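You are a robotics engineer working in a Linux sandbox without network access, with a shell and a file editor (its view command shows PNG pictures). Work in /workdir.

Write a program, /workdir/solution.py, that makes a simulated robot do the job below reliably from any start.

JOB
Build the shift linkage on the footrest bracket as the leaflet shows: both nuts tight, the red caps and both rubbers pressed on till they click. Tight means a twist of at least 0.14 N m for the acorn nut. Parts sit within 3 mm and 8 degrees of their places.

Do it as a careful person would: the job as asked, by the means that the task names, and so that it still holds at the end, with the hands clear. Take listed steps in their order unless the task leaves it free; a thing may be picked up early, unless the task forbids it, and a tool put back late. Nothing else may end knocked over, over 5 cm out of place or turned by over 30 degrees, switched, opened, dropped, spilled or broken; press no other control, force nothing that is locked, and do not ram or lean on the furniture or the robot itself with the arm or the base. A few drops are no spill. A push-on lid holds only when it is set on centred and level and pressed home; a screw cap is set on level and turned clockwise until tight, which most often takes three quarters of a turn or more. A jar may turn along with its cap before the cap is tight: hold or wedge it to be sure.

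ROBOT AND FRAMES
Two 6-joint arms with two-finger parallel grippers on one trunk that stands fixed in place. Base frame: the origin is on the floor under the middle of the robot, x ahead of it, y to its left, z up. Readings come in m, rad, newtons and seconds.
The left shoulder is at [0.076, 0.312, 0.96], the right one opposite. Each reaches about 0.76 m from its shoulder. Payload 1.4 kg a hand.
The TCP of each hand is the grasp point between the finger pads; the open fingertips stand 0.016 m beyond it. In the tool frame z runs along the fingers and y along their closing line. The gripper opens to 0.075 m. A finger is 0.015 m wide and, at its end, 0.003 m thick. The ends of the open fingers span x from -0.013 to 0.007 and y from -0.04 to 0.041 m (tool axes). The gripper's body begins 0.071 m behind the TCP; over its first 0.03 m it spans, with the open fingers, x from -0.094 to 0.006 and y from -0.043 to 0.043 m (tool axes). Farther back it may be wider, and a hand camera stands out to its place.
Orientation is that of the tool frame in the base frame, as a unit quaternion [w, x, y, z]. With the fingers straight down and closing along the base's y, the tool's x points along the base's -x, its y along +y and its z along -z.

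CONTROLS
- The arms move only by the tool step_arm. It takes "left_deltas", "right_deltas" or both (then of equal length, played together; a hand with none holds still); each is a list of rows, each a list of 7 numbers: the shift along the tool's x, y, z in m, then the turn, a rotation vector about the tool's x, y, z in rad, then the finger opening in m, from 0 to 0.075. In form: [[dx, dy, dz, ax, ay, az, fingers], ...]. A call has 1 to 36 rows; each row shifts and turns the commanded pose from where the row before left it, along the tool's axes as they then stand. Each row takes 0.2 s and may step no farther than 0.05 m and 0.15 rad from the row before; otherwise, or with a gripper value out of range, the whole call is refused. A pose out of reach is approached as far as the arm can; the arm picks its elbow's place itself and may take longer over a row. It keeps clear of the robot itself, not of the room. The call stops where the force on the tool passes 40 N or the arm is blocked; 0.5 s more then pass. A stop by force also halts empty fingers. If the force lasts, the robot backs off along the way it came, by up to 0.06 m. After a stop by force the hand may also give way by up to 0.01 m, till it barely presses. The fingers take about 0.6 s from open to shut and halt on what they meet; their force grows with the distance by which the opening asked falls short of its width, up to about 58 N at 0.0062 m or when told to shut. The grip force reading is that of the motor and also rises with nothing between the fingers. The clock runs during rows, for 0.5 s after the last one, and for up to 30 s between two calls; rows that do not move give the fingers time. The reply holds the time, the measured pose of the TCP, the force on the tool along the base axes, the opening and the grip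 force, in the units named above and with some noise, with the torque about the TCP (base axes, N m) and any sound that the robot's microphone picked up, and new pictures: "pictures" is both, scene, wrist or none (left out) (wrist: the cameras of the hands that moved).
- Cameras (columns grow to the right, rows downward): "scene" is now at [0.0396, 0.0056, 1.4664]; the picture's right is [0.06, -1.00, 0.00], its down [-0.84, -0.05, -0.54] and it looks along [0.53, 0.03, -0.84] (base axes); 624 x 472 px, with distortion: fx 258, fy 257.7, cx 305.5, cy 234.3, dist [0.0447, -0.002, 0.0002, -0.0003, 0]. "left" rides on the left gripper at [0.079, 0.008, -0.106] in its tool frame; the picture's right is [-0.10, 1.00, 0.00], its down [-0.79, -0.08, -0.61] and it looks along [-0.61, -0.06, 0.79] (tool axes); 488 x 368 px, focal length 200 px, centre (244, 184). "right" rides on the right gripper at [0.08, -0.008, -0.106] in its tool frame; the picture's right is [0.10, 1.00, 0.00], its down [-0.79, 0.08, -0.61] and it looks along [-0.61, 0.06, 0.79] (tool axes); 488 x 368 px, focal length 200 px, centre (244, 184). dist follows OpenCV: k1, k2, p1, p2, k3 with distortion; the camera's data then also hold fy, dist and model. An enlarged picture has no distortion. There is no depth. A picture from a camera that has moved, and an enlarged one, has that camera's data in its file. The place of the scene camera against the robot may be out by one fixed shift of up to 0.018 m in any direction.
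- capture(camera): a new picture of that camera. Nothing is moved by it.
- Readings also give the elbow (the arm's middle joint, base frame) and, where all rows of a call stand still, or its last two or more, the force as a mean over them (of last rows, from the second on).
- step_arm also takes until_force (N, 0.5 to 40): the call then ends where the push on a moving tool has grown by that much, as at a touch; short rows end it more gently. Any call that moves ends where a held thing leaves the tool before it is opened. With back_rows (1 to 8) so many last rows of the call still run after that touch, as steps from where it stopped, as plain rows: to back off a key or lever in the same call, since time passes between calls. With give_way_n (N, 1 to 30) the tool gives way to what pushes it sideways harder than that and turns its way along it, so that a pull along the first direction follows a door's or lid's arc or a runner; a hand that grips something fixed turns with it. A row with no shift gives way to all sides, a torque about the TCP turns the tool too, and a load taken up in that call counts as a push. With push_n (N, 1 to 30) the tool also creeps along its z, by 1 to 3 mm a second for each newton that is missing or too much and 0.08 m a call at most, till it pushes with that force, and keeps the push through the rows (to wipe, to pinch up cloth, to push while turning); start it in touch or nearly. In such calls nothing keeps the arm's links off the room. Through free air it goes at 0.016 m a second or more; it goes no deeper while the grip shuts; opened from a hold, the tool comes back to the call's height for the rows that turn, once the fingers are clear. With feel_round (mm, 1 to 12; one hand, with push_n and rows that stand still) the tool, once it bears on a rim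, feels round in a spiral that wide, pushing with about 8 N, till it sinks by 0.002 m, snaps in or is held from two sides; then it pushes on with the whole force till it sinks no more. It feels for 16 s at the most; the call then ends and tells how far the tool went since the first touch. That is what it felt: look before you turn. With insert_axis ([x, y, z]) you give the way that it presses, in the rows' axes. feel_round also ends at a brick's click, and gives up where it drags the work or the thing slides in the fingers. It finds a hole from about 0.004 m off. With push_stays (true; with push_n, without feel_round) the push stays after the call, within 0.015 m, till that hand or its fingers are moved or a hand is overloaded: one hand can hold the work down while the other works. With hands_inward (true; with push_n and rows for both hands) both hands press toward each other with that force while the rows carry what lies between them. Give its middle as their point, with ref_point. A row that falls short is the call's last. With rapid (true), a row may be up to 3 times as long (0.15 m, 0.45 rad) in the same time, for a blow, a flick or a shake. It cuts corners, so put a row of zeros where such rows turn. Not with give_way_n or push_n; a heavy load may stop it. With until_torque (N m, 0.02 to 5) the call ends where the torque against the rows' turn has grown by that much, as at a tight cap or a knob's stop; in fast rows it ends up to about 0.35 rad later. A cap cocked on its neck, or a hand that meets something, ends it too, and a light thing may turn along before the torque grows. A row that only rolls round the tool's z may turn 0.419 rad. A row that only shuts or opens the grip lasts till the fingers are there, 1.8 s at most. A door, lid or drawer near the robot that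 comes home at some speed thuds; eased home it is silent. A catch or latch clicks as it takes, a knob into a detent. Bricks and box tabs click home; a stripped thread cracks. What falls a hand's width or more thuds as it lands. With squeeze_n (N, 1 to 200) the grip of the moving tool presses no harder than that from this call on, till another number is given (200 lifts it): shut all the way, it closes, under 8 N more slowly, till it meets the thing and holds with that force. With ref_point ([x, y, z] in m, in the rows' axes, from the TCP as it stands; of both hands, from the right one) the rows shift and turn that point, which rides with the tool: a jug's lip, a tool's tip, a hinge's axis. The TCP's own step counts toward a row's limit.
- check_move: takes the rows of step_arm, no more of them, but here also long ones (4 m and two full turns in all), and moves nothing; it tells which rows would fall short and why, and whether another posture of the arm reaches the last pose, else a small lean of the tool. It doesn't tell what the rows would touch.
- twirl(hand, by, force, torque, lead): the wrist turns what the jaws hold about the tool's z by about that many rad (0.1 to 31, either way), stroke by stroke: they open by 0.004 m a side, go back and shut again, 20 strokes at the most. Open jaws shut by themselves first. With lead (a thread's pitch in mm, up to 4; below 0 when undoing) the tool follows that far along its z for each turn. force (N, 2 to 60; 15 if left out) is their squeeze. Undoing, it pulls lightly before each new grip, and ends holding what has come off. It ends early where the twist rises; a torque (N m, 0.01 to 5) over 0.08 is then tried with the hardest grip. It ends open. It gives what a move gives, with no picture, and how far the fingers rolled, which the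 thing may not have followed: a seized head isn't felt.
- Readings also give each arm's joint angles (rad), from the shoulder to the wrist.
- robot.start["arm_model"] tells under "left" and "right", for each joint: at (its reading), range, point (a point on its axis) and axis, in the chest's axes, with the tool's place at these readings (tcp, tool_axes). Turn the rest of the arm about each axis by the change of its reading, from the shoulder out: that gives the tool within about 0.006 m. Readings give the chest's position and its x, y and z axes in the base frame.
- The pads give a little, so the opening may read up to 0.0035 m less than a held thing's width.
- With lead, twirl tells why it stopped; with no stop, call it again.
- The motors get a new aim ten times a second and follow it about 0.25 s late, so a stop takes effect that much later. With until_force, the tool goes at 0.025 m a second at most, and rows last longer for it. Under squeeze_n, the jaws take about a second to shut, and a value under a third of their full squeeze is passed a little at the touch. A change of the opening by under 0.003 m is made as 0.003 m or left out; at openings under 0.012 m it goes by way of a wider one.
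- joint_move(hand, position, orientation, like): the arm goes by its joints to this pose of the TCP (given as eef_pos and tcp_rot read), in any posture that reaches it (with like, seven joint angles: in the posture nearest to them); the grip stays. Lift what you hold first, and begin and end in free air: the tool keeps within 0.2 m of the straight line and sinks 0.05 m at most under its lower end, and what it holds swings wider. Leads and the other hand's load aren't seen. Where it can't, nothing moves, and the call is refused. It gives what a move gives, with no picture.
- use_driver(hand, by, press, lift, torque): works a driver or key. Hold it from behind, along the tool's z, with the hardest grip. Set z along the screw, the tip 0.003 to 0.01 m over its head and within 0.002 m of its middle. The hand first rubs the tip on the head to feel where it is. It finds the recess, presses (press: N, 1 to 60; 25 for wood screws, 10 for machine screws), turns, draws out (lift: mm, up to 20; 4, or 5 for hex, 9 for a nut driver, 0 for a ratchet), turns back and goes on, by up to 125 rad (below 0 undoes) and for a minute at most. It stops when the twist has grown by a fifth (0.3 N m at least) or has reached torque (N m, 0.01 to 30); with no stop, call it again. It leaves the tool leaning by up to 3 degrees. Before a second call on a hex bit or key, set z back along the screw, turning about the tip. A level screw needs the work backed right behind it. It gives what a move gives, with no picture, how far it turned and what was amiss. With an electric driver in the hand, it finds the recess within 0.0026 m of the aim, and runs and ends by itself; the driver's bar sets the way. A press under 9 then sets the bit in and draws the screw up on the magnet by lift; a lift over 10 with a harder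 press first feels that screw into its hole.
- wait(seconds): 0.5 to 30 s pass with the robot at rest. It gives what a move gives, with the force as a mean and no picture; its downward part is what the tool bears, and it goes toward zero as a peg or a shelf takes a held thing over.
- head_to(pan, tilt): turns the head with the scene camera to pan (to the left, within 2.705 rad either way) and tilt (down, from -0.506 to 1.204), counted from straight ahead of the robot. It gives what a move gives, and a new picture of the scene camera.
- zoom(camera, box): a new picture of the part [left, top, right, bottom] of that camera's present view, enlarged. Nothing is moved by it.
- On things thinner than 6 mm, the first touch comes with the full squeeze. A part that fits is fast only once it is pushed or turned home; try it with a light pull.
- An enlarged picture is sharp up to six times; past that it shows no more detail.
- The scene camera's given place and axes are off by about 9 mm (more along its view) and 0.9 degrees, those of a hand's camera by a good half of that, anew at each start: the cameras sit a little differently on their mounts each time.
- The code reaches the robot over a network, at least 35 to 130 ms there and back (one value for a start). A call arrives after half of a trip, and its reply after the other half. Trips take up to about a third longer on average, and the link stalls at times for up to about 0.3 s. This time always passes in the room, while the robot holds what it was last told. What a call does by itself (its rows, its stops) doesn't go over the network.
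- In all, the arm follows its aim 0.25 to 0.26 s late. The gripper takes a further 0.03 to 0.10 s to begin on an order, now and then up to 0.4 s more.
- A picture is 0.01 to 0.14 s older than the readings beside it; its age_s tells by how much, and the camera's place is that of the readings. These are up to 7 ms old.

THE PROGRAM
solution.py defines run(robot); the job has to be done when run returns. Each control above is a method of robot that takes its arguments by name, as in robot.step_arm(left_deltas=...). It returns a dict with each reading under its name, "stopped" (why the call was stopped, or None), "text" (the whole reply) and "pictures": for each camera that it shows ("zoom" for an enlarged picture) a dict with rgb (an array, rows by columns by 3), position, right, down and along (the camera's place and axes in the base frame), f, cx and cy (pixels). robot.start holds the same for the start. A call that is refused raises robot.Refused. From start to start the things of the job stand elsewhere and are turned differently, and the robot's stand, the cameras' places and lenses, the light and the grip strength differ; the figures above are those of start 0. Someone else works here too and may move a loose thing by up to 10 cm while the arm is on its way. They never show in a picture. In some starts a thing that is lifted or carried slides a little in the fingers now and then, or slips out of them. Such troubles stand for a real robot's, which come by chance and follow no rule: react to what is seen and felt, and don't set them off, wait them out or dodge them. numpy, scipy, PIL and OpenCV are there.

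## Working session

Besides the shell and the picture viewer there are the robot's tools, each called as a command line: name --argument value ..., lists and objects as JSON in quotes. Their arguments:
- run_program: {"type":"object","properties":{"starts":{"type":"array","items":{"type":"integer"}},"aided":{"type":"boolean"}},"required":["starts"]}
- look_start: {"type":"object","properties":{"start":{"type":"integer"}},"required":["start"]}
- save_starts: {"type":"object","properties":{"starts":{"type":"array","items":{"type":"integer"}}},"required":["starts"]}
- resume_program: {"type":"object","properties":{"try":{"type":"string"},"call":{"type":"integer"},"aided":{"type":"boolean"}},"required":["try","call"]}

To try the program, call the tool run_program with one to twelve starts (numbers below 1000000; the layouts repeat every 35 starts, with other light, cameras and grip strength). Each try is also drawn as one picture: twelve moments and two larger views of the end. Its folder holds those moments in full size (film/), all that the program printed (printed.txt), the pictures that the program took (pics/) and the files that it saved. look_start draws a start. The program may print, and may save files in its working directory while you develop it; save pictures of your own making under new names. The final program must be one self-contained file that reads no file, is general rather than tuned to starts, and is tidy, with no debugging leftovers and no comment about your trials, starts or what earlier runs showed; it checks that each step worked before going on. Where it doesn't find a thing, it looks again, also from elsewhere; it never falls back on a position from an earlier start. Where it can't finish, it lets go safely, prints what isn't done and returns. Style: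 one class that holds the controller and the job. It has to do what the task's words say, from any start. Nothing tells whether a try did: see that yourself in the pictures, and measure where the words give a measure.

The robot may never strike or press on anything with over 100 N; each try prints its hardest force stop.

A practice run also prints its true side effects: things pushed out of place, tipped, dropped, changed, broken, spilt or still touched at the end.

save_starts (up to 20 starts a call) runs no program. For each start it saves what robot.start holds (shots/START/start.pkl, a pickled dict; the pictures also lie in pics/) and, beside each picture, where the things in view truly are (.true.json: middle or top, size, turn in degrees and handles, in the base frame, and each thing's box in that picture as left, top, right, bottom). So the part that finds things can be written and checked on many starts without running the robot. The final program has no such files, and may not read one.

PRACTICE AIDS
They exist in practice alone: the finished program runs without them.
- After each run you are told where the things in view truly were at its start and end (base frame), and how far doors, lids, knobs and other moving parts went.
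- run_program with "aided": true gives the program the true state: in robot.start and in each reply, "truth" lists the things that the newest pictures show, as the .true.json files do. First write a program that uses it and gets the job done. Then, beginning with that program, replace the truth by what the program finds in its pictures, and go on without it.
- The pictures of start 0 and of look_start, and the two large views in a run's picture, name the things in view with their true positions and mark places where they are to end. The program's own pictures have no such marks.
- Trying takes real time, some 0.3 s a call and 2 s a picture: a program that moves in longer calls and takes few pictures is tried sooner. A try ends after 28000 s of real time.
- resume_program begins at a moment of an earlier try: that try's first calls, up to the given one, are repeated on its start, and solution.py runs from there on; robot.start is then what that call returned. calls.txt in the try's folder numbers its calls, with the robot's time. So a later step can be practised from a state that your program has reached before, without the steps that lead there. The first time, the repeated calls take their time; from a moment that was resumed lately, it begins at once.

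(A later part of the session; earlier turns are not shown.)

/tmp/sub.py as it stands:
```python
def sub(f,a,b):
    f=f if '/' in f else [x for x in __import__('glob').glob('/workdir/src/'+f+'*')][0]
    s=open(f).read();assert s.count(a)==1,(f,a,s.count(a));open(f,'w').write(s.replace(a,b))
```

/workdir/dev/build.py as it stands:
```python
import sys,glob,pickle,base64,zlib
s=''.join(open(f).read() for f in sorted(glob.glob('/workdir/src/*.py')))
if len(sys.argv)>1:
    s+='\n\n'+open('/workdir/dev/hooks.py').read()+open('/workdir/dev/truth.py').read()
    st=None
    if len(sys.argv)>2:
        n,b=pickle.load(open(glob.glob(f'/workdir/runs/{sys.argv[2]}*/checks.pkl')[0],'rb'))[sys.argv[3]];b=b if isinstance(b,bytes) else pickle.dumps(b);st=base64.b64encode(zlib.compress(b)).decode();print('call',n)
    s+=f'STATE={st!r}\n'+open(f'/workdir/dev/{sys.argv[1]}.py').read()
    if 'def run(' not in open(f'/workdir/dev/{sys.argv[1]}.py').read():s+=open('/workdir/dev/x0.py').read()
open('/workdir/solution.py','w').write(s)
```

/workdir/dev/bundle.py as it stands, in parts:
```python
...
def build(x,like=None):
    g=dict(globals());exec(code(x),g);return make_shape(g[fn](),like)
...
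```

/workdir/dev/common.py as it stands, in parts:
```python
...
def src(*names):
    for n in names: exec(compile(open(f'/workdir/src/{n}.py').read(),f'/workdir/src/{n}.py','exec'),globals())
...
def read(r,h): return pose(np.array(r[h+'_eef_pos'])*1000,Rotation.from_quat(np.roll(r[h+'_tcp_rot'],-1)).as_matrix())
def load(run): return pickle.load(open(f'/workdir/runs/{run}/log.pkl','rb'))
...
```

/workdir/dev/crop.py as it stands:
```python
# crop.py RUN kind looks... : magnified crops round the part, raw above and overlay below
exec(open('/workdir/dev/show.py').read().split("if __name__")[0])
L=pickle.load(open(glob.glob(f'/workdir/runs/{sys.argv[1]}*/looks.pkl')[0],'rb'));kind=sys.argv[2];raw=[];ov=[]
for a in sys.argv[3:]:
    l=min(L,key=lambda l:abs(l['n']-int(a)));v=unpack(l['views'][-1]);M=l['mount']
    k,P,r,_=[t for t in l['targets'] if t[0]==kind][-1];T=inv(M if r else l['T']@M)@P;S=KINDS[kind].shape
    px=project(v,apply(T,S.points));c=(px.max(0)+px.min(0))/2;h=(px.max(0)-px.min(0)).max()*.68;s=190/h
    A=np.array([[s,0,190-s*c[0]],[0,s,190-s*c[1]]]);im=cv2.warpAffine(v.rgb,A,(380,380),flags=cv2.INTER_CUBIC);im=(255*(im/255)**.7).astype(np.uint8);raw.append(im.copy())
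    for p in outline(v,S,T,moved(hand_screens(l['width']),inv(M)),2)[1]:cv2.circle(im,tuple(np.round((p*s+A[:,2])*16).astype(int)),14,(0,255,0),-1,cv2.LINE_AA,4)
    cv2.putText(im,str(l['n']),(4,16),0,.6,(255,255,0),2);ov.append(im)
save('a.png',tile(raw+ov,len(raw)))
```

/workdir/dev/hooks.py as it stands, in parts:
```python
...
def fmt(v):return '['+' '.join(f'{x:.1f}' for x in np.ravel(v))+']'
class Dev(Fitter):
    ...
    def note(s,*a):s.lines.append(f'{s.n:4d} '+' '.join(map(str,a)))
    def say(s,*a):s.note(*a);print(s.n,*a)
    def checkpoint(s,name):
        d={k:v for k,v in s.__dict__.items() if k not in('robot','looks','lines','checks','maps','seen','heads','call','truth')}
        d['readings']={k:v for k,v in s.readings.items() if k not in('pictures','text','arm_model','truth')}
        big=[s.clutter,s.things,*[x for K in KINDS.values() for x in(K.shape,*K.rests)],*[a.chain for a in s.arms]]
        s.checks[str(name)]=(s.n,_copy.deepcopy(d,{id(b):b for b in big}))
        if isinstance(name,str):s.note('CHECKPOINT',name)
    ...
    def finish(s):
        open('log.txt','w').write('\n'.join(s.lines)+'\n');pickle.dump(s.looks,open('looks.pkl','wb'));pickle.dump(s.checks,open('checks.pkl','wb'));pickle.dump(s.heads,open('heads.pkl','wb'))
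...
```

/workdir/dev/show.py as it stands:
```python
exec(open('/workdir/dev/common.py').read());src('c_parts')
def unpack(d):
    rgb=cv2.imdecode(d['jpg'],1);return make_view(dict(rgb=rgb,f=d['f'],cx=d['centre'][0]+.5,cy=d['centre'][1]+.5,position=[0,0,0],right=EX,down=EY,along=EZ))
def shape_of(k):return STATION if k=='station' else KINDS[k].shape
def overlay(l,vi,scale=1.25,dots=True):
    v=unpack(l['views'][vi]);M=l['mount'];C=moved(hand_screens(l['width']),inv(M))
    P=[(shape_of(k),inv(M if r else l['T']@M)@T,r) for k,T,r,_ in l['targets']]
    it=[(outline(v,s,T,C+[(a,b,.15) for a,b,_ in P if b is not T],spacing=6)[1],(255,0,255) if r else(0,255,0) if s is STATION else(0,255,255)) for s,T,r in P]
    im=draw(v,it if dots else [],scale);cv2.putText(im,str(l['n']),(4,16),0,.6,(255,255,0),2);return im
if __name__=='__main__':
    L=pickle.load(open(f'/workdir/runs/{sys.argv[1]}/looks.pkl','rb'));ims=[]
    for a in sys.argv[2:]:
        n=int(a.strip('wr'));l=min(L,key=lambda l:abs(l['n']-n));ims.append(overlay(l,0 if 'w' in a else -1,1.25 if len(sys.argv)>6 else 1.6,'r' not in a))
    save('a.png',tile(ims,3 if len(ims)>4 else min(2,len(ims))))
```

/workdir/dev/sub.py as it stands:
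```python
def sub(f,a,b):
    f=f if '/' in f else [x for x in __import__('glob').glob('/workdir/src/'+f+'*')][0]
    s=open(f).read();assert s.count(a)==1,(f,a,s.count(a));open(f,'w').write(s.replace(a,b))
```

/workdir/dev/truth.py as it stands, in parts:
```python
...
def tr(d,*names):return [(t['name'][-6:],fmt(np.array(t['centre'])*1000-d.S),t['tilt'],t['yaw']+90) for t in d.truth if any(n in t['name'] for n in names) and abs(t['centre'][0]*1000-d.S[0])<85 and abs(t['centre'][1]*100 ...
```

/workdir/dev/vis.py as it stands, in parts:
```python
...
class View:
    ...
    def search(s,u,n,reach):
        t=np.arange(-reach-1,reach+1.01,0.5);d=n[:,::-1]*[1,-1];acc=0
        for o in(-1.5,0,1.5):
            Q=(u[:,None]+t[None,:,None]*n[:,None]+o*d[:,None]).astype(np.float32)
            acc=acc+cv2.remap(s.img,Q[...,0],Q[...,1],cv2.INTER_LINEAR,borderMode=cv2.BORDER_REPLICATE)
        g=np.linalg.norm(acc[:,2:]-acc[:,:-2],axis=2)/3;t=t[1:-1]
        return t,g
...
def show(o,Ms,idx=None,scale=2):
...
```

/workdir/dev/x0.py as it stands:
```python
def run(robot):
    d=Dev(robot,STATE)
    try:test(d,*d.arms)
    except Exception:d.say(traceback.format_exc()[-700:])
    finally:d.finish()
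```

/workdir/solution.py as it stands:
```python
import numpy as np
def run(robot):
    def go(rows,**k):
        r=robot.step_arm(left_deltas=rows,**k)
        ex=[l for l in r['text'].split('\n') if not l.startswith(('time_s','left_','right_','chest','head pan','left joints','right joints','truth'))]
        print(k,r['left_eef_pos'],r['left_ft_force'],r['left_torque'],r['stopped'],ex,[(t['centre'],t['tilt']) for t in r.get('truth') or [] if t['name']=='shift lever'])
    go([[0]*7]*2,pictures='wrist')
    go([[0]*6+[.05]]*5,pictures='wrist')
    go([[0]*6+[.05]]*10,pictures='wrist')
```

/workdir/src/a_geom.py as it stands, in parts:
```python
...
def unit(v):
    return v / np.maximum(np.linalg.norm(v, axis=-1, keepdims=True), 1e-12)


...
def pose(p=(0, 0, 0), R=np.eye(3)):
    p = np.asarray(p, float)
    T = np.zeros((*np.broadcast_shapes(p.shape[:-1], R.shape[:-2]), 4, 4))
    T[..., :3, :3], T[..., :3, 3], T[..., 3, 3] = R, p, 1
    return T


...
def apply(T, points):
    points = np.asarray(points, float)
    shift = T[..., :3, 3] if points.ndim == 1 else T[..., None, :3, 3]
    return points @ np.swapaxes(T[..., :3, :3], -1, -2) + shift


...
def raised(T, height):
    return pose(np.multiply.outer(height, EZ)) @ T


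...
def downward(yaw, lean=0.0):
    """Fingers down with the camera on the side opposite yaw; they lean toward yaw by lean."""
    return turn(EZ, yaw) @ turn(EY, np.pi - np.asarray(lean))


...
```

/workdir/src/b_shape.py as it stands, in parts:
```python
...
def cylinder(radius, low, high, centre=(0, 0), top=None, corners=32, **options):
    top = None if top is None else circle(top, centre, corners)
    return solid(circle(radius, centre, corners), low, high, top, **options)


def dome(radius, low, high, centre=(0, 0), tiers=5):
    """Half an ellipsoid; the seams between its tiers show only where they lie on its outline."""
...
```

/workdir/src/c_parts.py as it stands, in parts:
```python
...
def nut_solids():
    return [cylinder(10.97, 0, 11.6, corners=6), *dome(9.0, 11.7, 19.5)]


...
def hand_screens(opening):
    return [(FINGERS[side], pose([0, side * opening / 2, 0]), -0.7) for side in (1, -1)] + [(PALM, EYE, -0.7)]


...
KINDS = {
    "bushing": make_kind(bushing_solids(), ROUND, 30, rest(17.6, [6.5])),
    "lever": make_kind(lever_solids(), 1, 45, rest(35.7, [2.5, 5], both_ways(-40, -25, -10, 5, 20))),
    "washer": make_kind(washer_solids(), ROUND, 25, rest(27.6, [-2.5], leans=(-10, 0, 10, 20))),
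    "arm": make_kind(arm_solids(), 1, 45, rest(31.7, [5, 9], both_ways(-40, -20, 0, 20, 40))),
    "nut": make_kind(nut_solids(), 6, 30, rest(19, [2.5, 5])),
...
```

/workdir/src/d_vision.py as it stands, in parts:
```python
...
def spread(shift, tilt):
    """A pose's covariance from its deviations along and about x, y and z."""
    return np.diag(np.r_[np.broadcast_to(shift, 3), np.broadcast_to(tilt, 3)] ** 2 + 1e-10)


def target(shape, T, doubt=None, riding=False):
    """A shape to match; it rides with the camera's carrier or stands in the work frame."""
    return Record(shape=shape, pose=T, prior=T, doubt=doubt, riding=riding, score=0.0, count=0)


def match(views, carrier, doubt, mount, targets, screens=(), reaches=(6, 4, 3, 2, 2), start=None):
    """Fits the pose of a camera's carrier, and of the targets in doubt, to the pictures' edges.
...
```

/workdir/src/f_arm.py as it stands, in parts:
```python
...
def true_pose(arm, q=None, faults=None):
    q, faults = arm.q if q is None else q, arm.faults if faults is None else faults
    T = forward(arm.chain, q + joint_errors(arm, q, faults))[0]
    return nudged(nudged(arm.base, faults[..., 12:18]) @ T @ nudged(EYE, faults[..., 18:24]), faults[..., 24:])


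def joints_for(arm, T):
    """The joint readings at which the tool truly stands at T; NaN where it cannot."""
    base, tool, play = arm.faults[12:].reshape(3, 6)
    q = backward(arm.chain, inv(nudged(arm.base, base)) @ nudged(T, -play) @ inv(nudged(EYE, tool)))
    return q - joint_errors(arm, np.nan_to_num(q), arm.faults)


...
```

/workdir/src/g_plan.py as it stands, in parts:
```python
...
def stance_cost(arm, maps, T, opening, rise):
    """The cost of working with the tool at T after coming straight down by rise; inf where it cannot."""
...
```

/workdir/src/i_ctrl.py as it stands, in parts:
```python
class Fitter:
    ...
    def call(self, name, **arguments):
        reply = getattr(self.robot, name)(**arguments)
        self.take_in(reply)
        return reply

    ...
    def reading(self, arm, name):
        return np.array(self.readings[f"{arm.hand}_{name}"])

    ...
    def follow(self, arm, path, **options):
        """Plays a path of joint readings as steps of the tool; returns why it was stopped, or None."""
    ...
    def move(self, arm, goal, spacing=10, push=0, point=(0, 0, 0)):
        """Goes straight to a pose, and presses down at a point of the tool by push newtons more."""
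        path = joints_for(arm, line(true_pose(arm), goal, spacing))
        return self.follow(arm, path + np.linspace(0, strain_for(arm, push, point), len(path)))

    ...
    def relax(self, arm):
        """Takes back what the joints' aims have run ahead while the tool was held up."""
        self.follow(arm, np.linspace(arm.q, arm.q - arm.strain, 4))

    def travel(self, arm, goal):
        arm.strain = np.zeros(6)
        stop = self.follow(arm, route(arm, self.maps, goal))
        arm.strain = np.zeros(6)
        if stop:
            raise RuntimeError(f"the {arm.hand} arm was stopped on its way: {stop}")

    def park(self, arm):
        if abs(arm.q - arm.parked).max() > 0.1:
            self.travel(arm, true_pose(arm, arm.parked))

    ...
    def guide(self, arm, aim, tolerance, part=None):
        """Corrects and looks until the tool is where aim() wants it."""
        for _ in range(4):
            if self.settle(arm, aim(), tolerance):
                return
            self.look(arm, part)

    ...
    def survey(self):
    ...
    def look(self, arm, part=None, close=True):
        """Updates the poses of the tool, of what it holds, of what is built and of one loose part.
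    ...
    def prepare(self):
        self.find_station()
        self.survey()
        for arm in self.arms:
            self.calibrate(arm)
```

View /workdir/tmp/a.png

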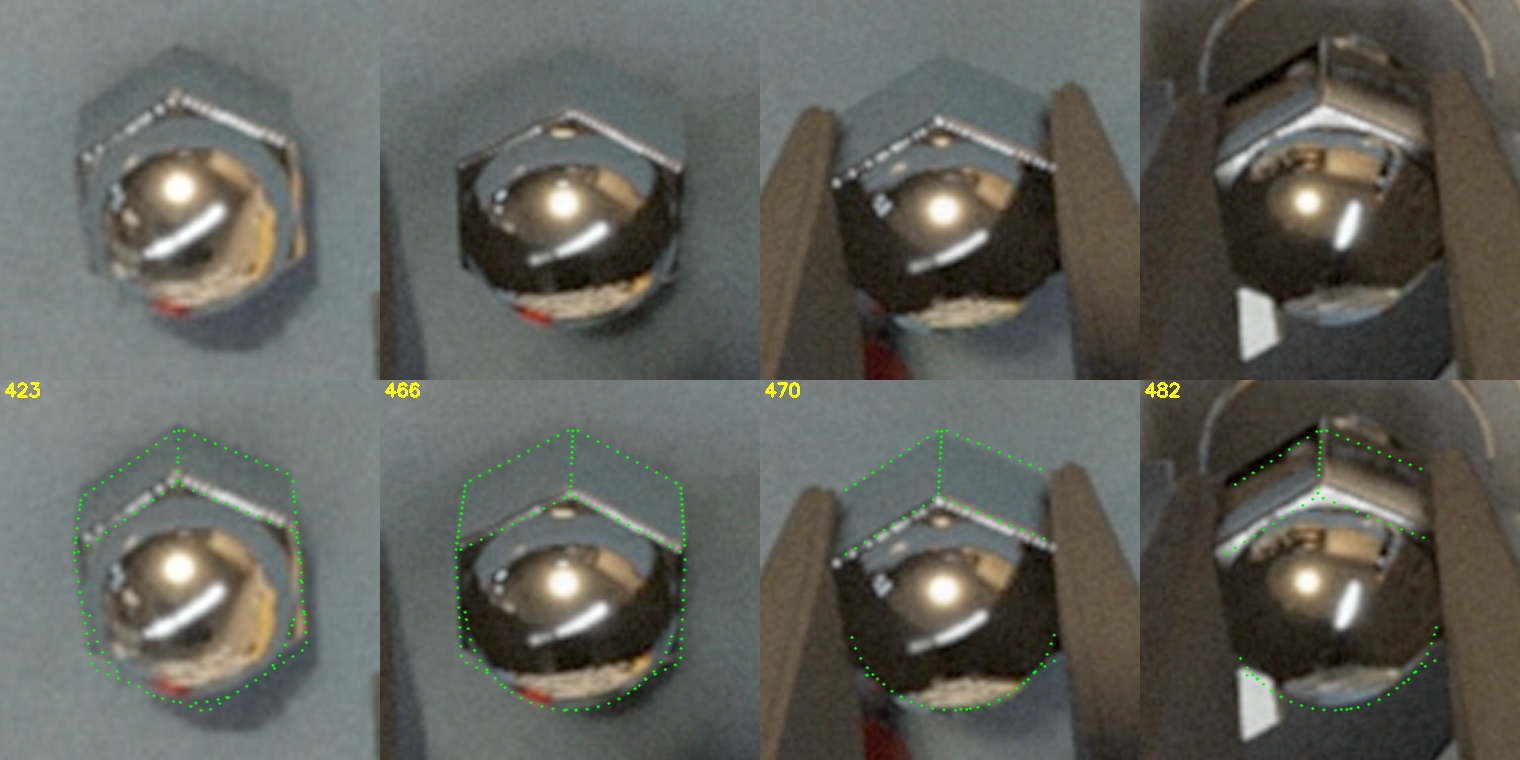

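```bash
cd /workdir && cat > dev/steady.py <<'EOF'
# steady.py kind runs... : refits the held part in all looks, printing its x/z in the tool
exec(open('/workdir/dev/show.py').read().split("if __name__")[0]);src('e_find')
kind=sys.argv[1]
for run in sys.argv[2:]:
    L=[l for l in pickle.load(open(glob.glob(f'/workdir/runs/{run}*/looks.pkl')[0],'rb')) if any(t[0]==kind and t[2] for t in l['targets'])][:14]
    P=[t for t in L[0]['targets'] if t[2]][0][1];o=[]
    for l in L:
        V=[unpack(v) for v in l['views']];t=target(KINDS[kind].shape,P,spread((1,.3,.5),(.008,.03,.02)),True)
        match(V,l['T'],spread(0,0),l['mount'],[t],hand_screens(l['width']),(4,3,2,2))
        if l is L[0]:P=t.pose
        o.append(f'{t.pose[0,3]:.1f}/{t.pose[2,3]:.1f}({t.score:.2f})')
    print(run,' '.join(o))
EOF
export OMP_NUM_THREADS=1
python3 dev/steady.py nut 028 029 034
python3 - <<'EOF'
exec(open('/workdir/dev/sub.py').read())
sub('c_','[cylinder(10.97, 0, 11.6, corners=6), *dome(9.0, 11.7, 19.5)]','[cylinder(10.97, 0, 10.4, corners=6), cylinder(10.97, 10.4, 11.1, top=10.2, corners=6, rims="h", sides=False),\n            *dome(9.2, 11.1, 19)]')
EOF
W=1 R='(3,3,2,2,2,2)' python3 dev/bundle.py nut 1 026* 028* 029* 033* ;python3 dev/steady.py nut 028 029 034
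```

```text
028 -0.3/18.8(0.56) -0.5/18.6(0.66) -0.5/18.5(0.55) -0.5/18.5(0.65) -0.5/18.4(0.62) -0.5/18.4(0.61) -0.5/18.4(0.56) 0.3/18.9(0.60) -0.2/18.8(0.38) -0.3/18.8(0.47) -0.3/18.8(0.44) -0.3/18.8(0.39) -0.3/18.8(0.41)
029 0.0/19.3(0.58) -0.6/19.1(0.74) -0.4/19.2(0.70) -0.3/19.2(0.73) -0.2/19.1(0.62) 0.1/19.3(0.54) -0.1/19.2(0.51) -0.0/19.2(0.53) 0.1/19.4(0.48) 0.1/19.3(0.49)
034 -2.7/20.0(0.57) -2.9/19.9(0.65) -3.1/19.7(0.68) -2.9/19.7(0.76) -2.8/19.7(0.61) -2.8/19.7(0.62) -2.7/19.8(0.57) -2.8/19.7(0.60) -2.8/19.8(0.55) -2.9/19.6(0.62)
51 looks
score 0.546
score 0.598
score 0.605
score 0.605
score 0.607
score 0.61
10.97>11.01 10.4>10.55 11.1>10.80 10.2>10.19 9.2>9.24
028 -0.5/18.8(0.64) -0.5/18.6(0.70) -0.5/18.6(0.67) -0.6/18.6(0.64) -0.4/18.5(0.62) -0.4/18.5(0.61) -0.4/18.5(0.59) -0.6/19.0(0.42) -0.4/18.9(0.43) -0.4/18.9(0.47) -0.4/18.9(0.45) -0.4/18.9(0.44) -0.5/18.9(0.43)
029 -0.2/19.1(0.61) -0.4/19.0(0.81) -0.2/18.9(0.78) -0.2/18.9(0.76) -0.2/18.9(0.64) -0.1/18.8(0.61) -0.1/18.9(0.64) -0.1/18.9(0.65) -0.1/18.9(0.61) -0.1/18.8(0.61)
034 -2.8/19.8(0.65) -2.8/19.7(0.70) -2.9/19.5(0.71) -2.8/19.6(0.72) -2.7/19.6(0.63) -2.8/19.6(0.61) -3.1/19.6(0.62) -3.0/19.6(0.59) -2.8/19.7(0.63) -3.0/19.6(0.60)
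```

```bash
cd /workdir && python3 dev/show.py 034_start1 482w 482 494 473
```

```text
(no output)
```

View /workdir/tmp/a.png

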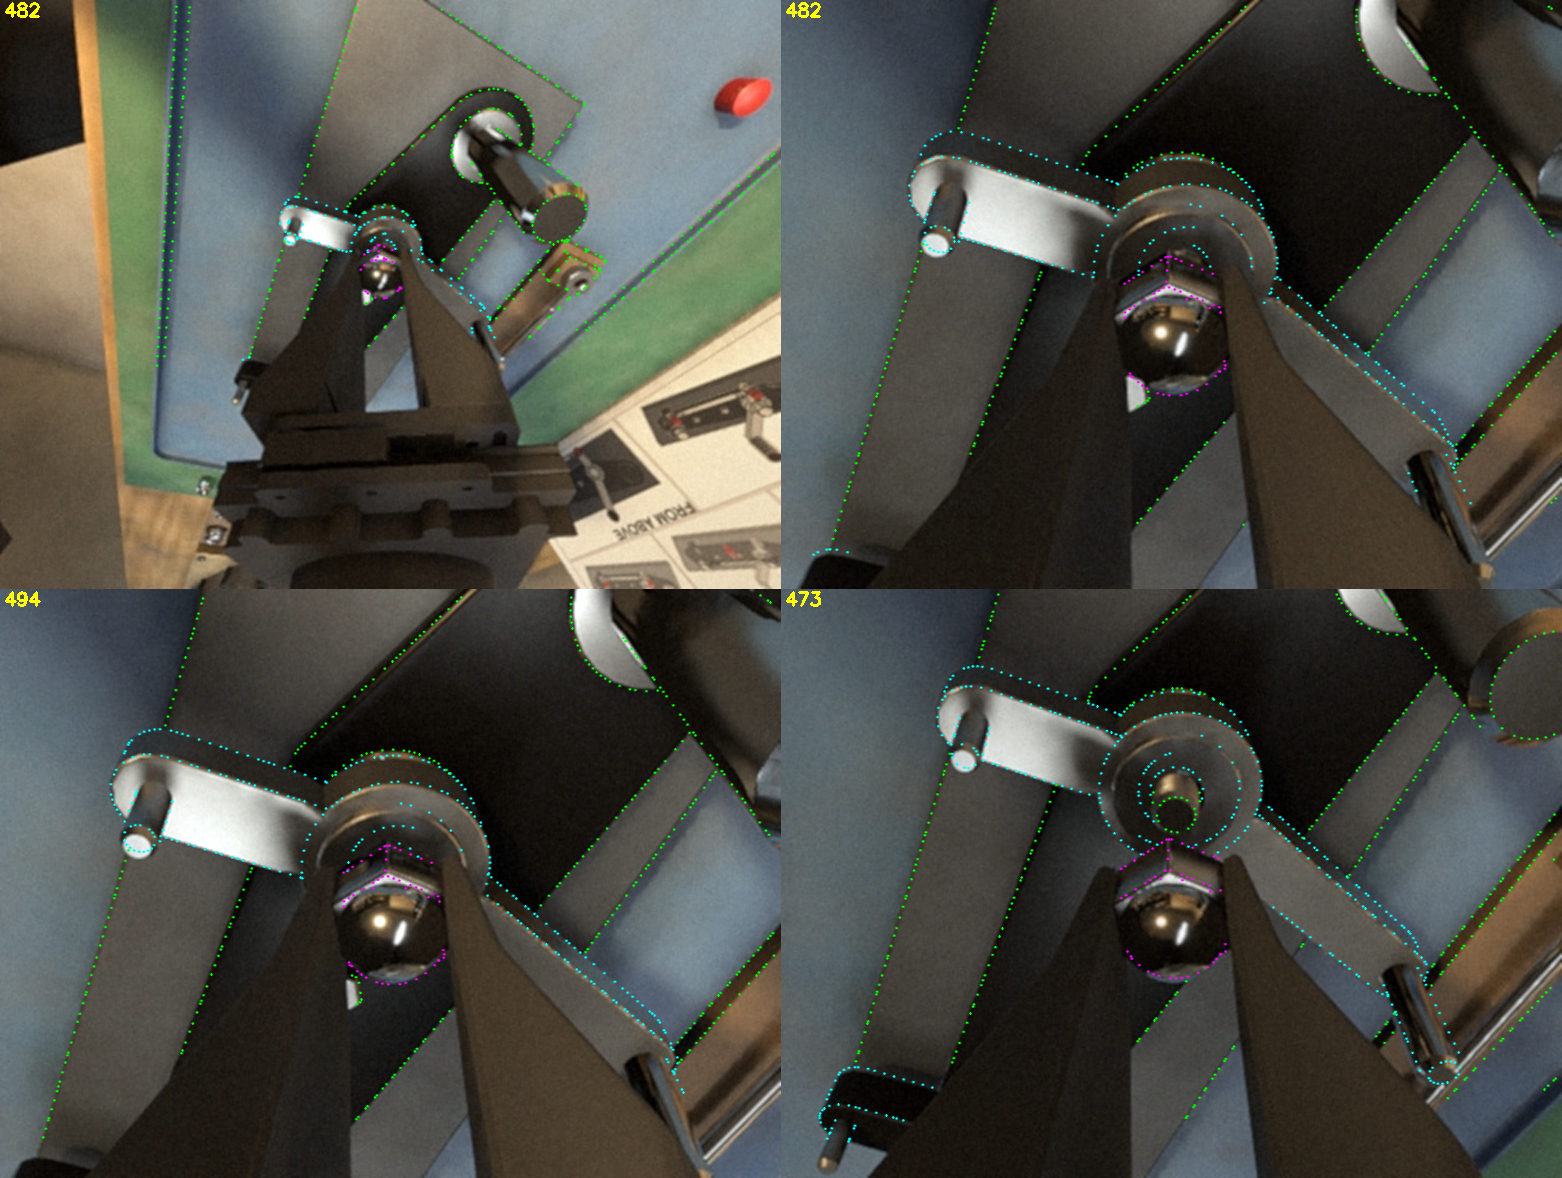

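```bash
cd /workdir && cat > dev/x6.py <<'EOF'
def test(d,L,R):
    a=L;d.relax(a);d.look(a);T0=true_pose(a)
    for off in ((0,0),(2.5,0),(0,-4),(-2,-2)):
        G=pose([*off,0])@T0
        d.move(a,raised(true_pose(a),8));d.guide(a,lambda:raised(G,4),(.7,1.5,.01));d.look(a)
        axis=(true_pose(a)[:3,:3].T@-EZ).tolist();t=d.readings['time_s']
        d.say('before',tr(d,'acorn'))
        r=d.call('step_arm',left_deltas=[[0]*7]*3,push_n=6,feel_round=4,insert_axis=axis)
        a.strain=np.zeros(6);d.look(a)
        d.say(round(d.readings['time_s']-t),r['stopped'],[l for l in r['text'].split('\n') if not l.startswith(('left','right','chest','head','time'))],fmt(true_pose(a)[:3,3]),d.reading(a,'ft_force'),tr(d,'acorn'))
EOF
python3 - <<'EOF'
exec(open('/workdir/dev/sub.py').read())
sub('/workdir/dev/build.py',"if len(sys.argv)>2:","if len(sys.argv)>3:")
EOF
python3 dev/build.py x6 034 500
```

```text
call 500
```

resume_program --try "034_start1" --call 500 --aided true

```text
start 1: the program ran to its end; ended at 521 s after 64 calls; force stops 0; side effects: sl nut1 is still touched; picture: runs/035_start1/film.png
truly, at the start (base frame, m): pivot bushing middle [0.385, 0.429, 0.748], turned 31.0 degrees; shift lever middle [0.462, 0.321, 0.768], turned -105.0 degrees; thrust washer middle [0.34, 0.335, 0.759], turned -90.0 degrees; shift arm middle [0.438, -0.101, 0.76], turned 99.0 degrees; shift rod middle [0.535, 0.07, 0.764], turned -90.0 degrees; acorn nut middle [0.421, 0.25, 0.753], turned 61.0 degrees; acorn nut middle [0.354, -0.307, 0.749], turned 111.0 degrees; rod retaining cap middle [0.54, 0.25, 0.751], turned -90.0 degrees; rod retaining cap middle [0.446, -0.184, 0.751], turned 149.0 degrees; small toe rubber middle [0.61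, -0.109, 0.75], turned -8.0 degrees; large foot peg rubber middle [0.48, -0.228, 0.76], turned 95.0 degrees; footrest bracket middle [0.415, 0.08, 0.797], turned -90.0 degrees; blue job tray middle [0.44, 0.08, 0.746], turned -90.0 degrees; washer rest middle [0.34, 0.335, 0.751], turned -90.0 degrees; adjuster nut middle [0.386, -0.38, 0.752], turned -90.0 degrees; rod rest middle [0.535, 0.07, 0.752], turned -90.0 degrees
truly, at the end (base frame, m): shift lever middle [0.428, 0.11, 0.797], turned -87.0 degrees; thrust washer middle [0.411, 0.12, 0.789], turned 150.0 degrees; shift arm middle [0.392, -0.02, 0.786], turned -90.0 degrees; shift rod middle [0.535, 0.07, 0.764], turned -90.0 degrees; acorn nut middle [0.41, 0.12, 0.807], turned 31.0 degrees; acorn nut middle [0.354, -0.307, 0.749], turned 111.0 degrees; rod retaining cap middle [0.54, 0.25, 0.751], turned -90.0 degrees; rod retaining cap middle [0.446, -0.184, 0.751], turned 149.0 degrees; small toe rubber middle [0.61, -0.109, 0.75], turned -8.0 degrees; large foot peg rubber middle [0.48, -0.228, 0.76], turned 95.0 degrees; footrest bracket middle [0.415, 0.08, 0.797], turned -90.0 degrees; blue job tray middle [0.44, 0.08, 0.746], turned -90.0 degrees; rod rest middle [0.535, 0.07, 0.752], turned -90.0 degrees; washer rest middle [0.34, 0.335, 0.751], turned -90.0 degrees; lock spring middle [0.387, -0.46, 0.756], turned -90.0 degrees; adjuster nut middle [0.386, -0.38, 0.752], turned -90.0 degrees
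509 before [('rn nut', '[-4.0 42.0 68.0]', 2, 119.0)]
512 19 None ['the left tool went since the first touch: [-0.0003, 0.0, 0.0001]'] [-3.4 42.3 74.2] [-0.4  0.8  6. ] [('rn nut', '[-2.0 41.0 65.0]', 2, 119.0)]
527 before [('rn nut', '[-2.0 42.0 69.0]', 3, 122.0)]
530 19 None ['the left tool went since the first touch: [-0.0002, 0.0, 0.0001]'] [-1.7 42.2 74.3] [-2.   0.7  6.9] [('rn nut', '[-1.0 42.0 65.0]', 3, 122.0)]
544 before [('rn nut', '[-5.0 38.0 69.0]', 3, 122.0)]
547 19 None ['the left tool went since the first touch: [-0.0002, 0.0, 0.0001]'] [-4.0 37.4 73.9] [-0.7  0.5  6.3] [('rn nut', '[-3.0 37.0 65.0]', 2, 121.0)]
561 before [('rn nut', '[-7.0 40.0 70.0]', 1, 121.0)]
564 20 None ['the left tool went since the first touch: [-0.0001, -0.0001, -0.0022]'] [-6.5 41.6 71.9] [-0.1  0.   5.7] [('rn nut', '[-5.0 40.0 63.0]', 0, 121.0)]
```

```bash
cd /workdir && cat > dev/x6.py <<'EOF'
def rub(d,a,R):
    T=true_pose(a);v=unit(T[:3,1]*[1,1,0]);u=np.cross(v,EZ)
    C=np.array([(0,0),(R,0),(-R,0),(R,2),(-R,1.5),(R,-2),(-R,-1.5),(R/2,0),(0,0)])
    P=np.vstack([np.linspace(p,q,5)[1:] for p,q in zip(C,C[1:])]);P=np.vstack([C[:1],P])
    return d.follow(a,joints_for(a,pose(P@[u,v])@T))
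def test(d,L,R):
    a=L;d.relax(a);d.look(a);T0=true_pose(a)
    for mode in ('rub','feel'):
      for off in ((0,0),(1.5,0),(0,-4.5),(-2.5,-2),(2.5,-2),(0,-2)):
        G=pose([*off,0])@T0
        d.move(a,raised(true_pose(a),8));d.guide(a,lambda:raised(G,2.5),(.7,1.5,.01));d.look(a)
        axis=(true_pose(a)[:3,:3].T@-EZ).tolist();t=d.readings['time_s'];b=tr(d,'acorn')
        if mode=='feel':r=d.call('step_arm',left_deltas=[[0]*7]*3,push_n=6,feel_round=10,insert_axis=axis);a.strain=np.zeros(6)
        else:
            d.move(a,raised(true_pose(a),-2.5),3,4.5,a.held.pose[:3,3]);rub(d,a,8)
        d.look(a)
        d.say(mode,b[0][1:],fmt(true_pose(a)[:3,3]),d.reading(a,'ft_force'),tr(d,'acorn')[0][1:]);d.relax(a)
EOF
python3 dev/build.py x6 034 500
```

```text
call 500
```

resume_program --try "034_start1" --call 500 --aided true

```text
start 1: the program ran to its end; ended at 720 s after 243 calls; force stops 0; side effects: sl nut1 is still touched; picture: runs/036_start1/film.png
truly, at the start (base frame, m): pivot bushing middle [0.385, 0.429, 0.748], turned 31.0 degrees; shift lever middle [0.462, 0.321, 0.768], turned -105.0 degrees; thrust washer middle [0.34, 0.335, 0.759], turned -90.0 degrees; shift arm middle [0.438, -0.101, 0.76], turned 99.0 degrees; shift rod middle [0.535, 0.07, 0.764], turned -90.0 degrees; acorn nut middle [0.421, 0.25, 0.753], turned 61.0 degrees; acorn nut middle [0.354, -0.307, 0.749], turned 111.0 degrees; rod retaining cap middle [0.54, 0.25, 0.751], turned -90.0 degrees; rod retaining cap middle [0.446, -0.184, 0.751], turned 149.0 degrees; small toe rubber middle [0.61, -0.109, 0.75], turned -8.0 degrees; large foot peg rubber middle [0.48, -0.228, 0.76], turned 95.0 degrees; footrest bracket middle [0.415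, 0.08, 0.797], turned -90.0 degrees; blue job tray middle [0.44, 0.08, 0.746], turned -90.0 degrees; washer rest middle [0.34, 0.335, 0.751], turned -90.0 degrees; adjuster nut middle [0.386, -0.38, 0.752], turned -90.0 degrees; rod rest middle [0.535, 0.07, 0.752], turned -90.0 degrees
truly, at the end (base frame, m): shift lever middle [0.428, 0.11, 0.797], turned -87.0 degrees; thrust washer middle [0.411, 0.12, 0.789], turned 150.0 degrees; shift arm middle [0.392, -0.02, 0.786], turned -90.0 degrees; shift rod middle [0.535, 0.07, 0.764], turned -90.0 degrees; acorn nut middle [0.416, 0.12, 0.809], turned 29.0 degrees; acorn nut middle [0.354, -0.307, 0.749], turned 111.0 degrees; rod retaining cap middle [0.54, 0.25, 0.751], turned -90.0 degrees; rod retaining cap middle [0.446, -0.184, 0.751], turned 149.0 degrees; small toe rubber middle [0.61, -0.109, 0.75], turned -8.0 degrees; large foot peg rubber middle [0.48, -0.228, 0.76], turned 95.0 degrees; footrest bracket middle [0.415, 0.08, 0.797], turned -90.0 degrees; blue job tray middle [0.44, 0.08, 0.746], turned -90.0 degrees; rod rest middle [0.535, 0.07, 0.752], turned -90.0 degrees; washer rest middle [0.34, 0.335, 0.751], turned -90.0 degrees; lock spring middle [0.387, -0.46, 0.756], turned -90.0 degrees; adjuster nut middle [0.386, -0.38, 0.752], turned -90.0 degrees
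517 rub ('[-4.0 42.0 67.0]', 2, 119.0) [-4.8 42.8 74.2] [ 0.8 -0.4  3.8] ('[-4.0 42.0 65.0]', 2, 119.0)
538 rub ('[-3.0 42.0 68.0]', 1, 119.0) [-3.9 42.2 74.0] [ 0.6 -0.5  3.3] ('[-3.0 41.0 65.0]', 1, 120.0)
554 rub ('[-6.0 38.0 67.0]', 0, 120.0) [-6.6 36.6 75.3] [1.  0.  3.2] ('[-6.0 36.0 64.0]', 0, 120.0)
573 rub ('[-7.0 40.0 67.0]', 0, 120.0) [-5.7 40.9 73.7] [ 3.4 -1.9  3.4] ('[-5.0 40.0 63.0]', 0, 121.0)
598 rub ('[-3.0 41.0 65.0]', 1, 121.0) [-3.4 41.6 75.1] [ 2.2 -2.   4.9] ('[-3.0 41.0 65.0]', 0, 121.0)
615 rub ('[-5.0 40.0 67.0]', 1, 121.0) [-5.6 40.6 73.0] [1.4 0.4 2.8] ('[-5.0 40.0 63.0]', 0, 120.0)
633 feel ('[-5.0 42.0 68.0]', 1, 121.0) [-4.0 47.0 74.2] [-2.4  0.9  6. ] ('[-3.0 46.0 64.0]', 1, 121.0)
652 feel ('[-3.0 43.0 66.0]', 1, 121.0) [-3.0 43.7 74.4] [-2.   2.6  5.8] ('[-2.0 44.0 65.0]', 2, 121.0)
674 feel ('[-5.0 37.0 67.0]', 1, 121.0) [-6.8 42.4 72.2] [-1.6 -0.8  5.2] ('[-5.0 40.0 63.0]', 0, 120.0)
694 feel ('[-7.0 39.0 68.0]', 1, 121.0) [-7.3 43.3 72.1] [-1.3 -1.   6.5] ('[-5.0 40.0 63.0]', 0, 121.0)
722 feel ('[-2.0 38.0 67.0]', 1, 121.0) [-4.4 47.0 73.6] [-1.2  0.   6.6] ('[-2.0 44.0 65.0]', 4, 121.0)
742 feel ('[-3.0 38.0 67.0]', 7, 120.0) [-1.7 42.7 73.1] [-1.5 -0.2  5.6] ('[1.0 40.0 65.0]', 4, 119.0)
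```

```bash
cd /workdir && cat > dev/cmp.py <<'EOF'
# cmp.py kind run : refits the held part in all looks and compares with the truth in the log
import re
exec(open('/workdir/dev/show.py').read().split("if __name__")[0]);src('e_find')
kind=sys.argv[1]
for run in sys.argv[2:]:
    D=glob.glob(f'/workdir/runs/{run}*')[0];TR={int(l.split()[0]):np.array(re.search(r'TRUE \[(.*?)\]',l)[1].split(),float) for l in open(D+'/log.txt') if 'TRUE' in l}
    L=[l for l in pickle.load(open(D+'/looks.pkl','rb')) if any(t[0]==kind and t[2] for t in l['targets']) and l['n'] in TR]
    P=[t for t in L[0]['targets'] if t[2]][0][1];mid=(KINDS[kind].shape.points.max(0)+KINDS[kind].shape.points.min(0))/2;E=[]
    for l in L:
        V=[unpack(v) for v in l['views']];t=target(KINDS[kind].shape,P,spread((1,.3,.5),(.008,.03,.02)),True)
        match(V,l['T'],spread(0,0),l['mount'],[t],hand_screens(l['width']),(5,4,3,2,2))
        W=l['T']@t.pose;e=(apply(W,mid)-TR[l['n']])@l['T'][:3,:3];E.append(e)
        if len(E)%int(os.environ.get('S',1))==0:print(l['n'],t.pose[:3,3],f'{t.score:.2f}','tilt',W[:2,2]/DEG,'err(tool)',e)
    print(run,'mean',np.mean(E,0),'sd',np.std(E,0))
EOF
export OMP_NUM_THREADS=1; S=3 python3 dev/cmp.py nut 036;  S=100 python3 dev/cmp.py nut 028 029 034 035
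```

```text
511 [-3.95 -0.14 19.61] 0.66 tilt [-0.94  1.83] err(tool) [-1.67 -0.13  1.06]
527 [-3.75 -0.41 19.69] 0.57 tilt [ 0.17 -0.07] err(tool) [-2.22 -0.18  0.79]
538 [-3.99 -0.07 19.74] 0.59 tilt [-0.45  1.78] err(tool) [-1.85 -0.26  1.32]
554 [-3.18 -0.25 19.81] 0.41 tilt [ 0.64 -0.67] err(tool) [-2.1  -0.52 -0.96]
569 [-3.62 -0.14 19.75] 0.38 tilt [-0.16  0.38] err(tool) [-2.3  -0.69 -0.1 ]
586 [-3.41 -0.44 19.71] 0.46 tilt [-0.2   0.33] err(tool) [-1.75 -0.85 -0.15]
598 [-3.01 -0.4  19.73] 0.52 tilt [ 0.99 -1.13] err(tool) [-2.08 -0.44  0.21]
611 [-3.15 -0.14 19.54] 0.74 tilt [0.11 0.26] err(tool) [-2.   -0.23  0.06]
628 [-3.87 -0.44 19.72] 0.52 tilt [-0.35  0.78] err(tool) [-2.45 -0.75  0.3 ]
643 [-3.37 -0.15 19.89] 0.52 tilt [ 0.31 -0.62] err(tool) [-2.53 -0.28  1.13]
652 [-3.64 -0.44 19.7 ] 0.45 tilt [ 0.33 -2.06] err(tool) [-2.64 -1.32  0.81]
671 [-2.64 -0.34 19.62] 0.62 tilt [ 1.37 -1.27] err(tool) [-1.41 -0.54  0.79]
689 [-4.62 -0.2  19.64] 0.66 tilt [-1.19  1.88] err(tool) [-1.32 -0.22  1.14]
704 [-4.5  -0.18 19.39] 0.45 tilt [-1.   -0.64] err(tool) [-0.75 -0.21  0.38]
719 [-4.39 -0.32 19.48] 0.43 tilt [ 0.36 -0.34] err(tool) [-0.75 -0.16  1.  ]
734 [-3.18 -0.03 19.64] 0.36 tilt [ 0.75 -0.33] err(tool) [ 0.91 -0.87  1.13]
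742 [-4.07 -0.26 19.6 ] 0.32 tilt [-1.62  2.65] err(tool) [-0.48 -1.2   1.87]
036 mean [-1.66 -0.5   0.55] sd [0.92 0.36 0.69]
028 mean [-1.36 -0.08 -0.15] sd [0.76 0.29 0.22]
029 mean [-1.18  0.01  0.7 ] sd [0.27 0.29 0.13]
034 mean [-1.16 -0.2   0.98] sd [0.24 0.39 0.35]
035 mean [-2.23 -0.56  0.88] sd [0.4  0.27 0.38]
```

```bash
cd /workdir && cat > dev/p3.py <<'EOF'
def run(robot):
    d=Dev(robot,STATE)
    try:
        d.prepare();d.checkpoint('ready');d.survey();z=d.zoom
        for p in d.loose:
            mid=apply(p.pose,p.shape.points.mean(0));size=np.ptp(p.shape.points,axis=0).max()
            d.zoom=lambda c,v,px,f:z(c,v,px,float(np.clip(250/size,2.2,5)))
            a=d.arms[int(mid[1]<-20)];d.park(d.arms[int(mid[1]>=-20)]);used=[]
            for lean in (45,40,25,10):
                Y=np.arange(24)*15*DEG;T=pose(mid)@downward(Y,lean*DEG)@pose([-28,0,-85])
                c=stance_cost(a,d.maps,T,75,15)
                for u in used:c=c+1.5*np.cos(Y-u)
                if not np.isfinite(c.min()):continue
                used.append(Y[c.argmin()])
                try:d.travel(a,T[c.argmin()])
                except RuntimeError as e:continue
                d.look(a,p);d.note('SIDE',p.kind,lean)
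    except Exception:d.say(traceback.format_exc()[-600:])
    finally:d.finish()
EOF
python3 dev/build.py p3
```

```text
(no output)
```

run_program --starts '[7]' --aided true

```text
start 7: the program crashed; ended at 430 s after 191 calls; force stops 0; side effects: none; picture: runs/037_start7/film.png
truly, at the start (base frame, m): pivot bushing middle [0.34, 0.27, 0.752], turned -90.0 degrees; shift lever middle [0.49, 0.349, 0.768], turned -96.0 degrees; thrust washer middle [0.34, 0.335, 0.759], turned -90.0 degrees; shift arm middle [0.353, -0.128, 0.76], turned -65.0 degrees; shift rod middle [0.535, 0.07, 0.764], turned -90.0 degrees; acorn nut middle [0.416, 0.253, 0.753], turned -90.0 degrees; acorn nut middle [0.433, -0.297, 0.749], turned 165.0 degrees; rod retaining cap middle [0.525, 0.242, 0.751], turned -63.0 degrees; rod retaining cap middle [0.343, -0.269, 0.747], turned 175.0 degrees; small toe rubber middle [0.428, -0.102, 0.754], turned 13.0 degrees; large foot peg rubber middle [0.524, -0.205, 0.76], turned 62.0 degrees; footrest bracket middle [0.415, 0.08, 0.797], turned -90.0 degrees; blue job tray middle [0.44, 0.08, 0.746], turned -90.0 degrees; washer rest middle [0.34, 0.335, 0.751], turned -90.0 degrees; rod rest middle [0.535, 0.07, 0.752], turned -90.0 degrees; adjuster nut middle [0.386, -0.38, 0.752], turned -90.0 degrees
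truly, at the end (base frame, m): pivot bushing middle [0.34, 0.27, 0.752], turned -90.0 degrees; shift lever middle [0.49, 0.349, 0.768], turned -96.0 degrees; thrust washer middle [0.34, 0.335, 0.759], turned -90.0 degrees; shift arm middle [0.353, -0.128, 0.76], turned -65.0 degrees; shift rod middle [0.535, 0.07, 0.764], turned -90.0 degrees; acorn nut middle [0.416, 0.253, 0.753], turned -90.0 degrees; acorn nut middle [0.433, -0.297, 0.749], turned 165.0 degrees; rod retaining cap middle [0.525, 0.242, 0.751], turned -63.0 degrees; rod retaining cap middle [0.343, -0.269, 0.747], turned 175.0 degrees; small toe rubber middle [0.428, -0.102, 0.754], turned 13.0 degrees; large foot peg rubber middle [0.524, -0.205, 0.76], turned 62.0 degrees; leaflet middle [0.741, -0.085, 0.873], turned -97.0 degrees; adjuster nut middle [0.386, -0.38, 0.752], turned -90.0 degrees; inner release ramp middle [0.447, -0.406, 0.752], turned 65.0 degrees; rod rest middle [0.535, 0.07, 0.752], turned -90.0 degrees; finned derby cover middle [0.577, -0.455, 0.753], turned 110.0 degrees
Traceback (most recent call last):
  File "solution.py", line 1601, in run
    finally:d.finish()
            ~~~~~~~~^^
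  File "solution.py", line 1546, in finish
    open('log.txt','w').write('\n'.join(s.lines)+'\n');pickle.dump(s.looks,open('looks.pkl','wb'));pickle.dump(s.checks,open('checks.pkl','wb'));pickle.dump(s.heads,open('heads.pkl','wb'))
                                                                                                   ~~~~~~~~~~~^^^^^^^^^^^^^^^^^^^^^^^^^^^^^^^^^^
AttributeError: Can't get local object 'run.<locals>.<lambda>'
```

```bash
cd /workdir && grep -a -B1 SIDE runs/037*/log.txt | grep -a look | sed 's/  */ /g; s/ d \[.*\] \([a-z]\)/ \1/' | cut -c1-90; python3 dev/crop.py 037 nut $(grep -a "look.* nut" runs/037*/log.txt | awk '{print $1}' | sed -n '1p;2p;5p;6p')
```

```text
 58 look sc 0.67/841 bushing 0.75 at [-74.4 190.3 0.3] -0.0
 61 look sc 0.71/798 bushing 0.77 at [-75.2 189.6 0.5] 0.0
 64 look sc 0.78/602 bushing 0.91 at [-74.9 189.9 0.5] 0.0
 67 look sc 0.81/847 bushing 0.78 at [-75.4 189.8 0.5] 0.0
 70 look sc 0.78/722 lever 0.75 at [60.5 281.5 0.5] -6.3
 73 look sc 0.64/607 lever 0.64 at [61.1 280.3 0.1] -6.1
 76 look sc 0.67/927 lever 0.74 at [60.3 279.0 -0.4] -6.5
 79 look sc 0.74/624 lever 0.88 at [60.8 281.6 -0.4] -6.3
 82 look sc 0.64/731 washer 0.79 at [-74.7 255.8 13.8] 0.0
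 85 look sc 0.55/937 washer 0.76 at [-75.2 252.8 13.9] 0.0
 88 look sc 0.65/534 washer 0.73 at [-75.0 255.5 14.1] 0.0
 91 look sc 0.62/848 washer 0.66 at [-75.3 255.6 14.1] 0.0
 95 look sc 0.72/934 arm 0.62 at [-41.8 -200.3 0.3] 25.3
 98 look sc 0.73/895 arm 0.72 at [-45.1 -198.7 0.2] 25.7
 101 look sc 0.84/544 arm 0.68 at [-44.6 -200.6 0.5] 24.9
 104 look sc 0.77/834 arm 0.77 at [-45.2 -200.5 0.7] 25.5
 108 look sc 0.83/1263 rod 0.68 at [120.1 -10.0 16.2] 0.0
 111 look sc 0.78/1807 rod 0.66 at [119.7 -10.2 16.1] -0.1
 114 look sc 0.91/1523 rod 0.58 at [120.5 -9.9 16.2] -0.2
 117 look sc 0.79/884 nut 0.74 at [2.5 173.1 -0.1] 0.4
 120 look sc 0.71/1035 nut 0.70 at [0.8 171.8 -0.1] -0.6
 123 look sc 0.85/567 nut 0.67 at [0.9 173.7 -0.1] -1.1
 127 look sc 0.81/898 nut 0.66 at [0.8 173.1 -0.2] -0.1
 131 look sc 0.76/386 nut 0.62 at [22.8 -372.8 -4.0] -106.7
 134 look sc 0.89/206 nut 0.67 at [19.4 -378.4 -4.1] -103.5
 137 look sc 0.73/367 nut 0.62 at [18.0 -373.2 -4.1] -103.9
 140 look sc 0.77/176 nut 0.63 at [18.9 -377.3 -4.2] -104.7
 144 look sc 0.78/732 cap 0.71 at [109.5 162.7 -0.1] 27.0
 147 look sc 0.83/586 cap 0.77 at [109.9 161.2 -0.2] 27.0
 150 look sc 0.79/606 cap 0.78 at [109.8 162.5 -0.2] 27.0
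 153 look sc 0.73/474 cap 0.80 at [110.1 161.6 -0.2] 27.0
 157 look sc 0.64/644 cap 0.65 at [-69.6 -347.3 -4.1] -95.0
 160 look sc 0.47/327 cap 0.22 at [-69.6 -347.3 -4.1] -95.0
 163 look sc 0.71/510 cap 0.80 at [-72.6 -346.8 -4.1] -95.0
 166 look sc 0.56/343 cap 0.76 at [-73.2 -349.8 -4.0] -95.0
 169 look sc 0.77/808 toe rubber 0.45 at [9.6 -160.4 10.2] -85.1
 172 look sc 0.75/873 toe rubber 0.60 at [7.6 -159.0 10.4] -79.0
 175 look sc 0.91/504 toe rubber 0.39 at [8.1 -161.9 10.4] -85.4
 179 look sc 0.85/745 toe rubber 0.52 at [7.8 -160.9 10.2] -84.2
 182 look sc 0.79/554 peg rubber 0.40 at [71.9 -265.7 16.1] 153.0
 185 look sc 0.60/1042 peg rubber 0.28 at [71.9 -265.7 16.1] 153.0
 188 look sc 0.71/467 peg rubber 0.28 at [71.9 -265.7 16.1] 153.0
 191 look sc 0.82/610 peg rubber 0.40 at [70.1 -264.4 15.9] 147.0
```

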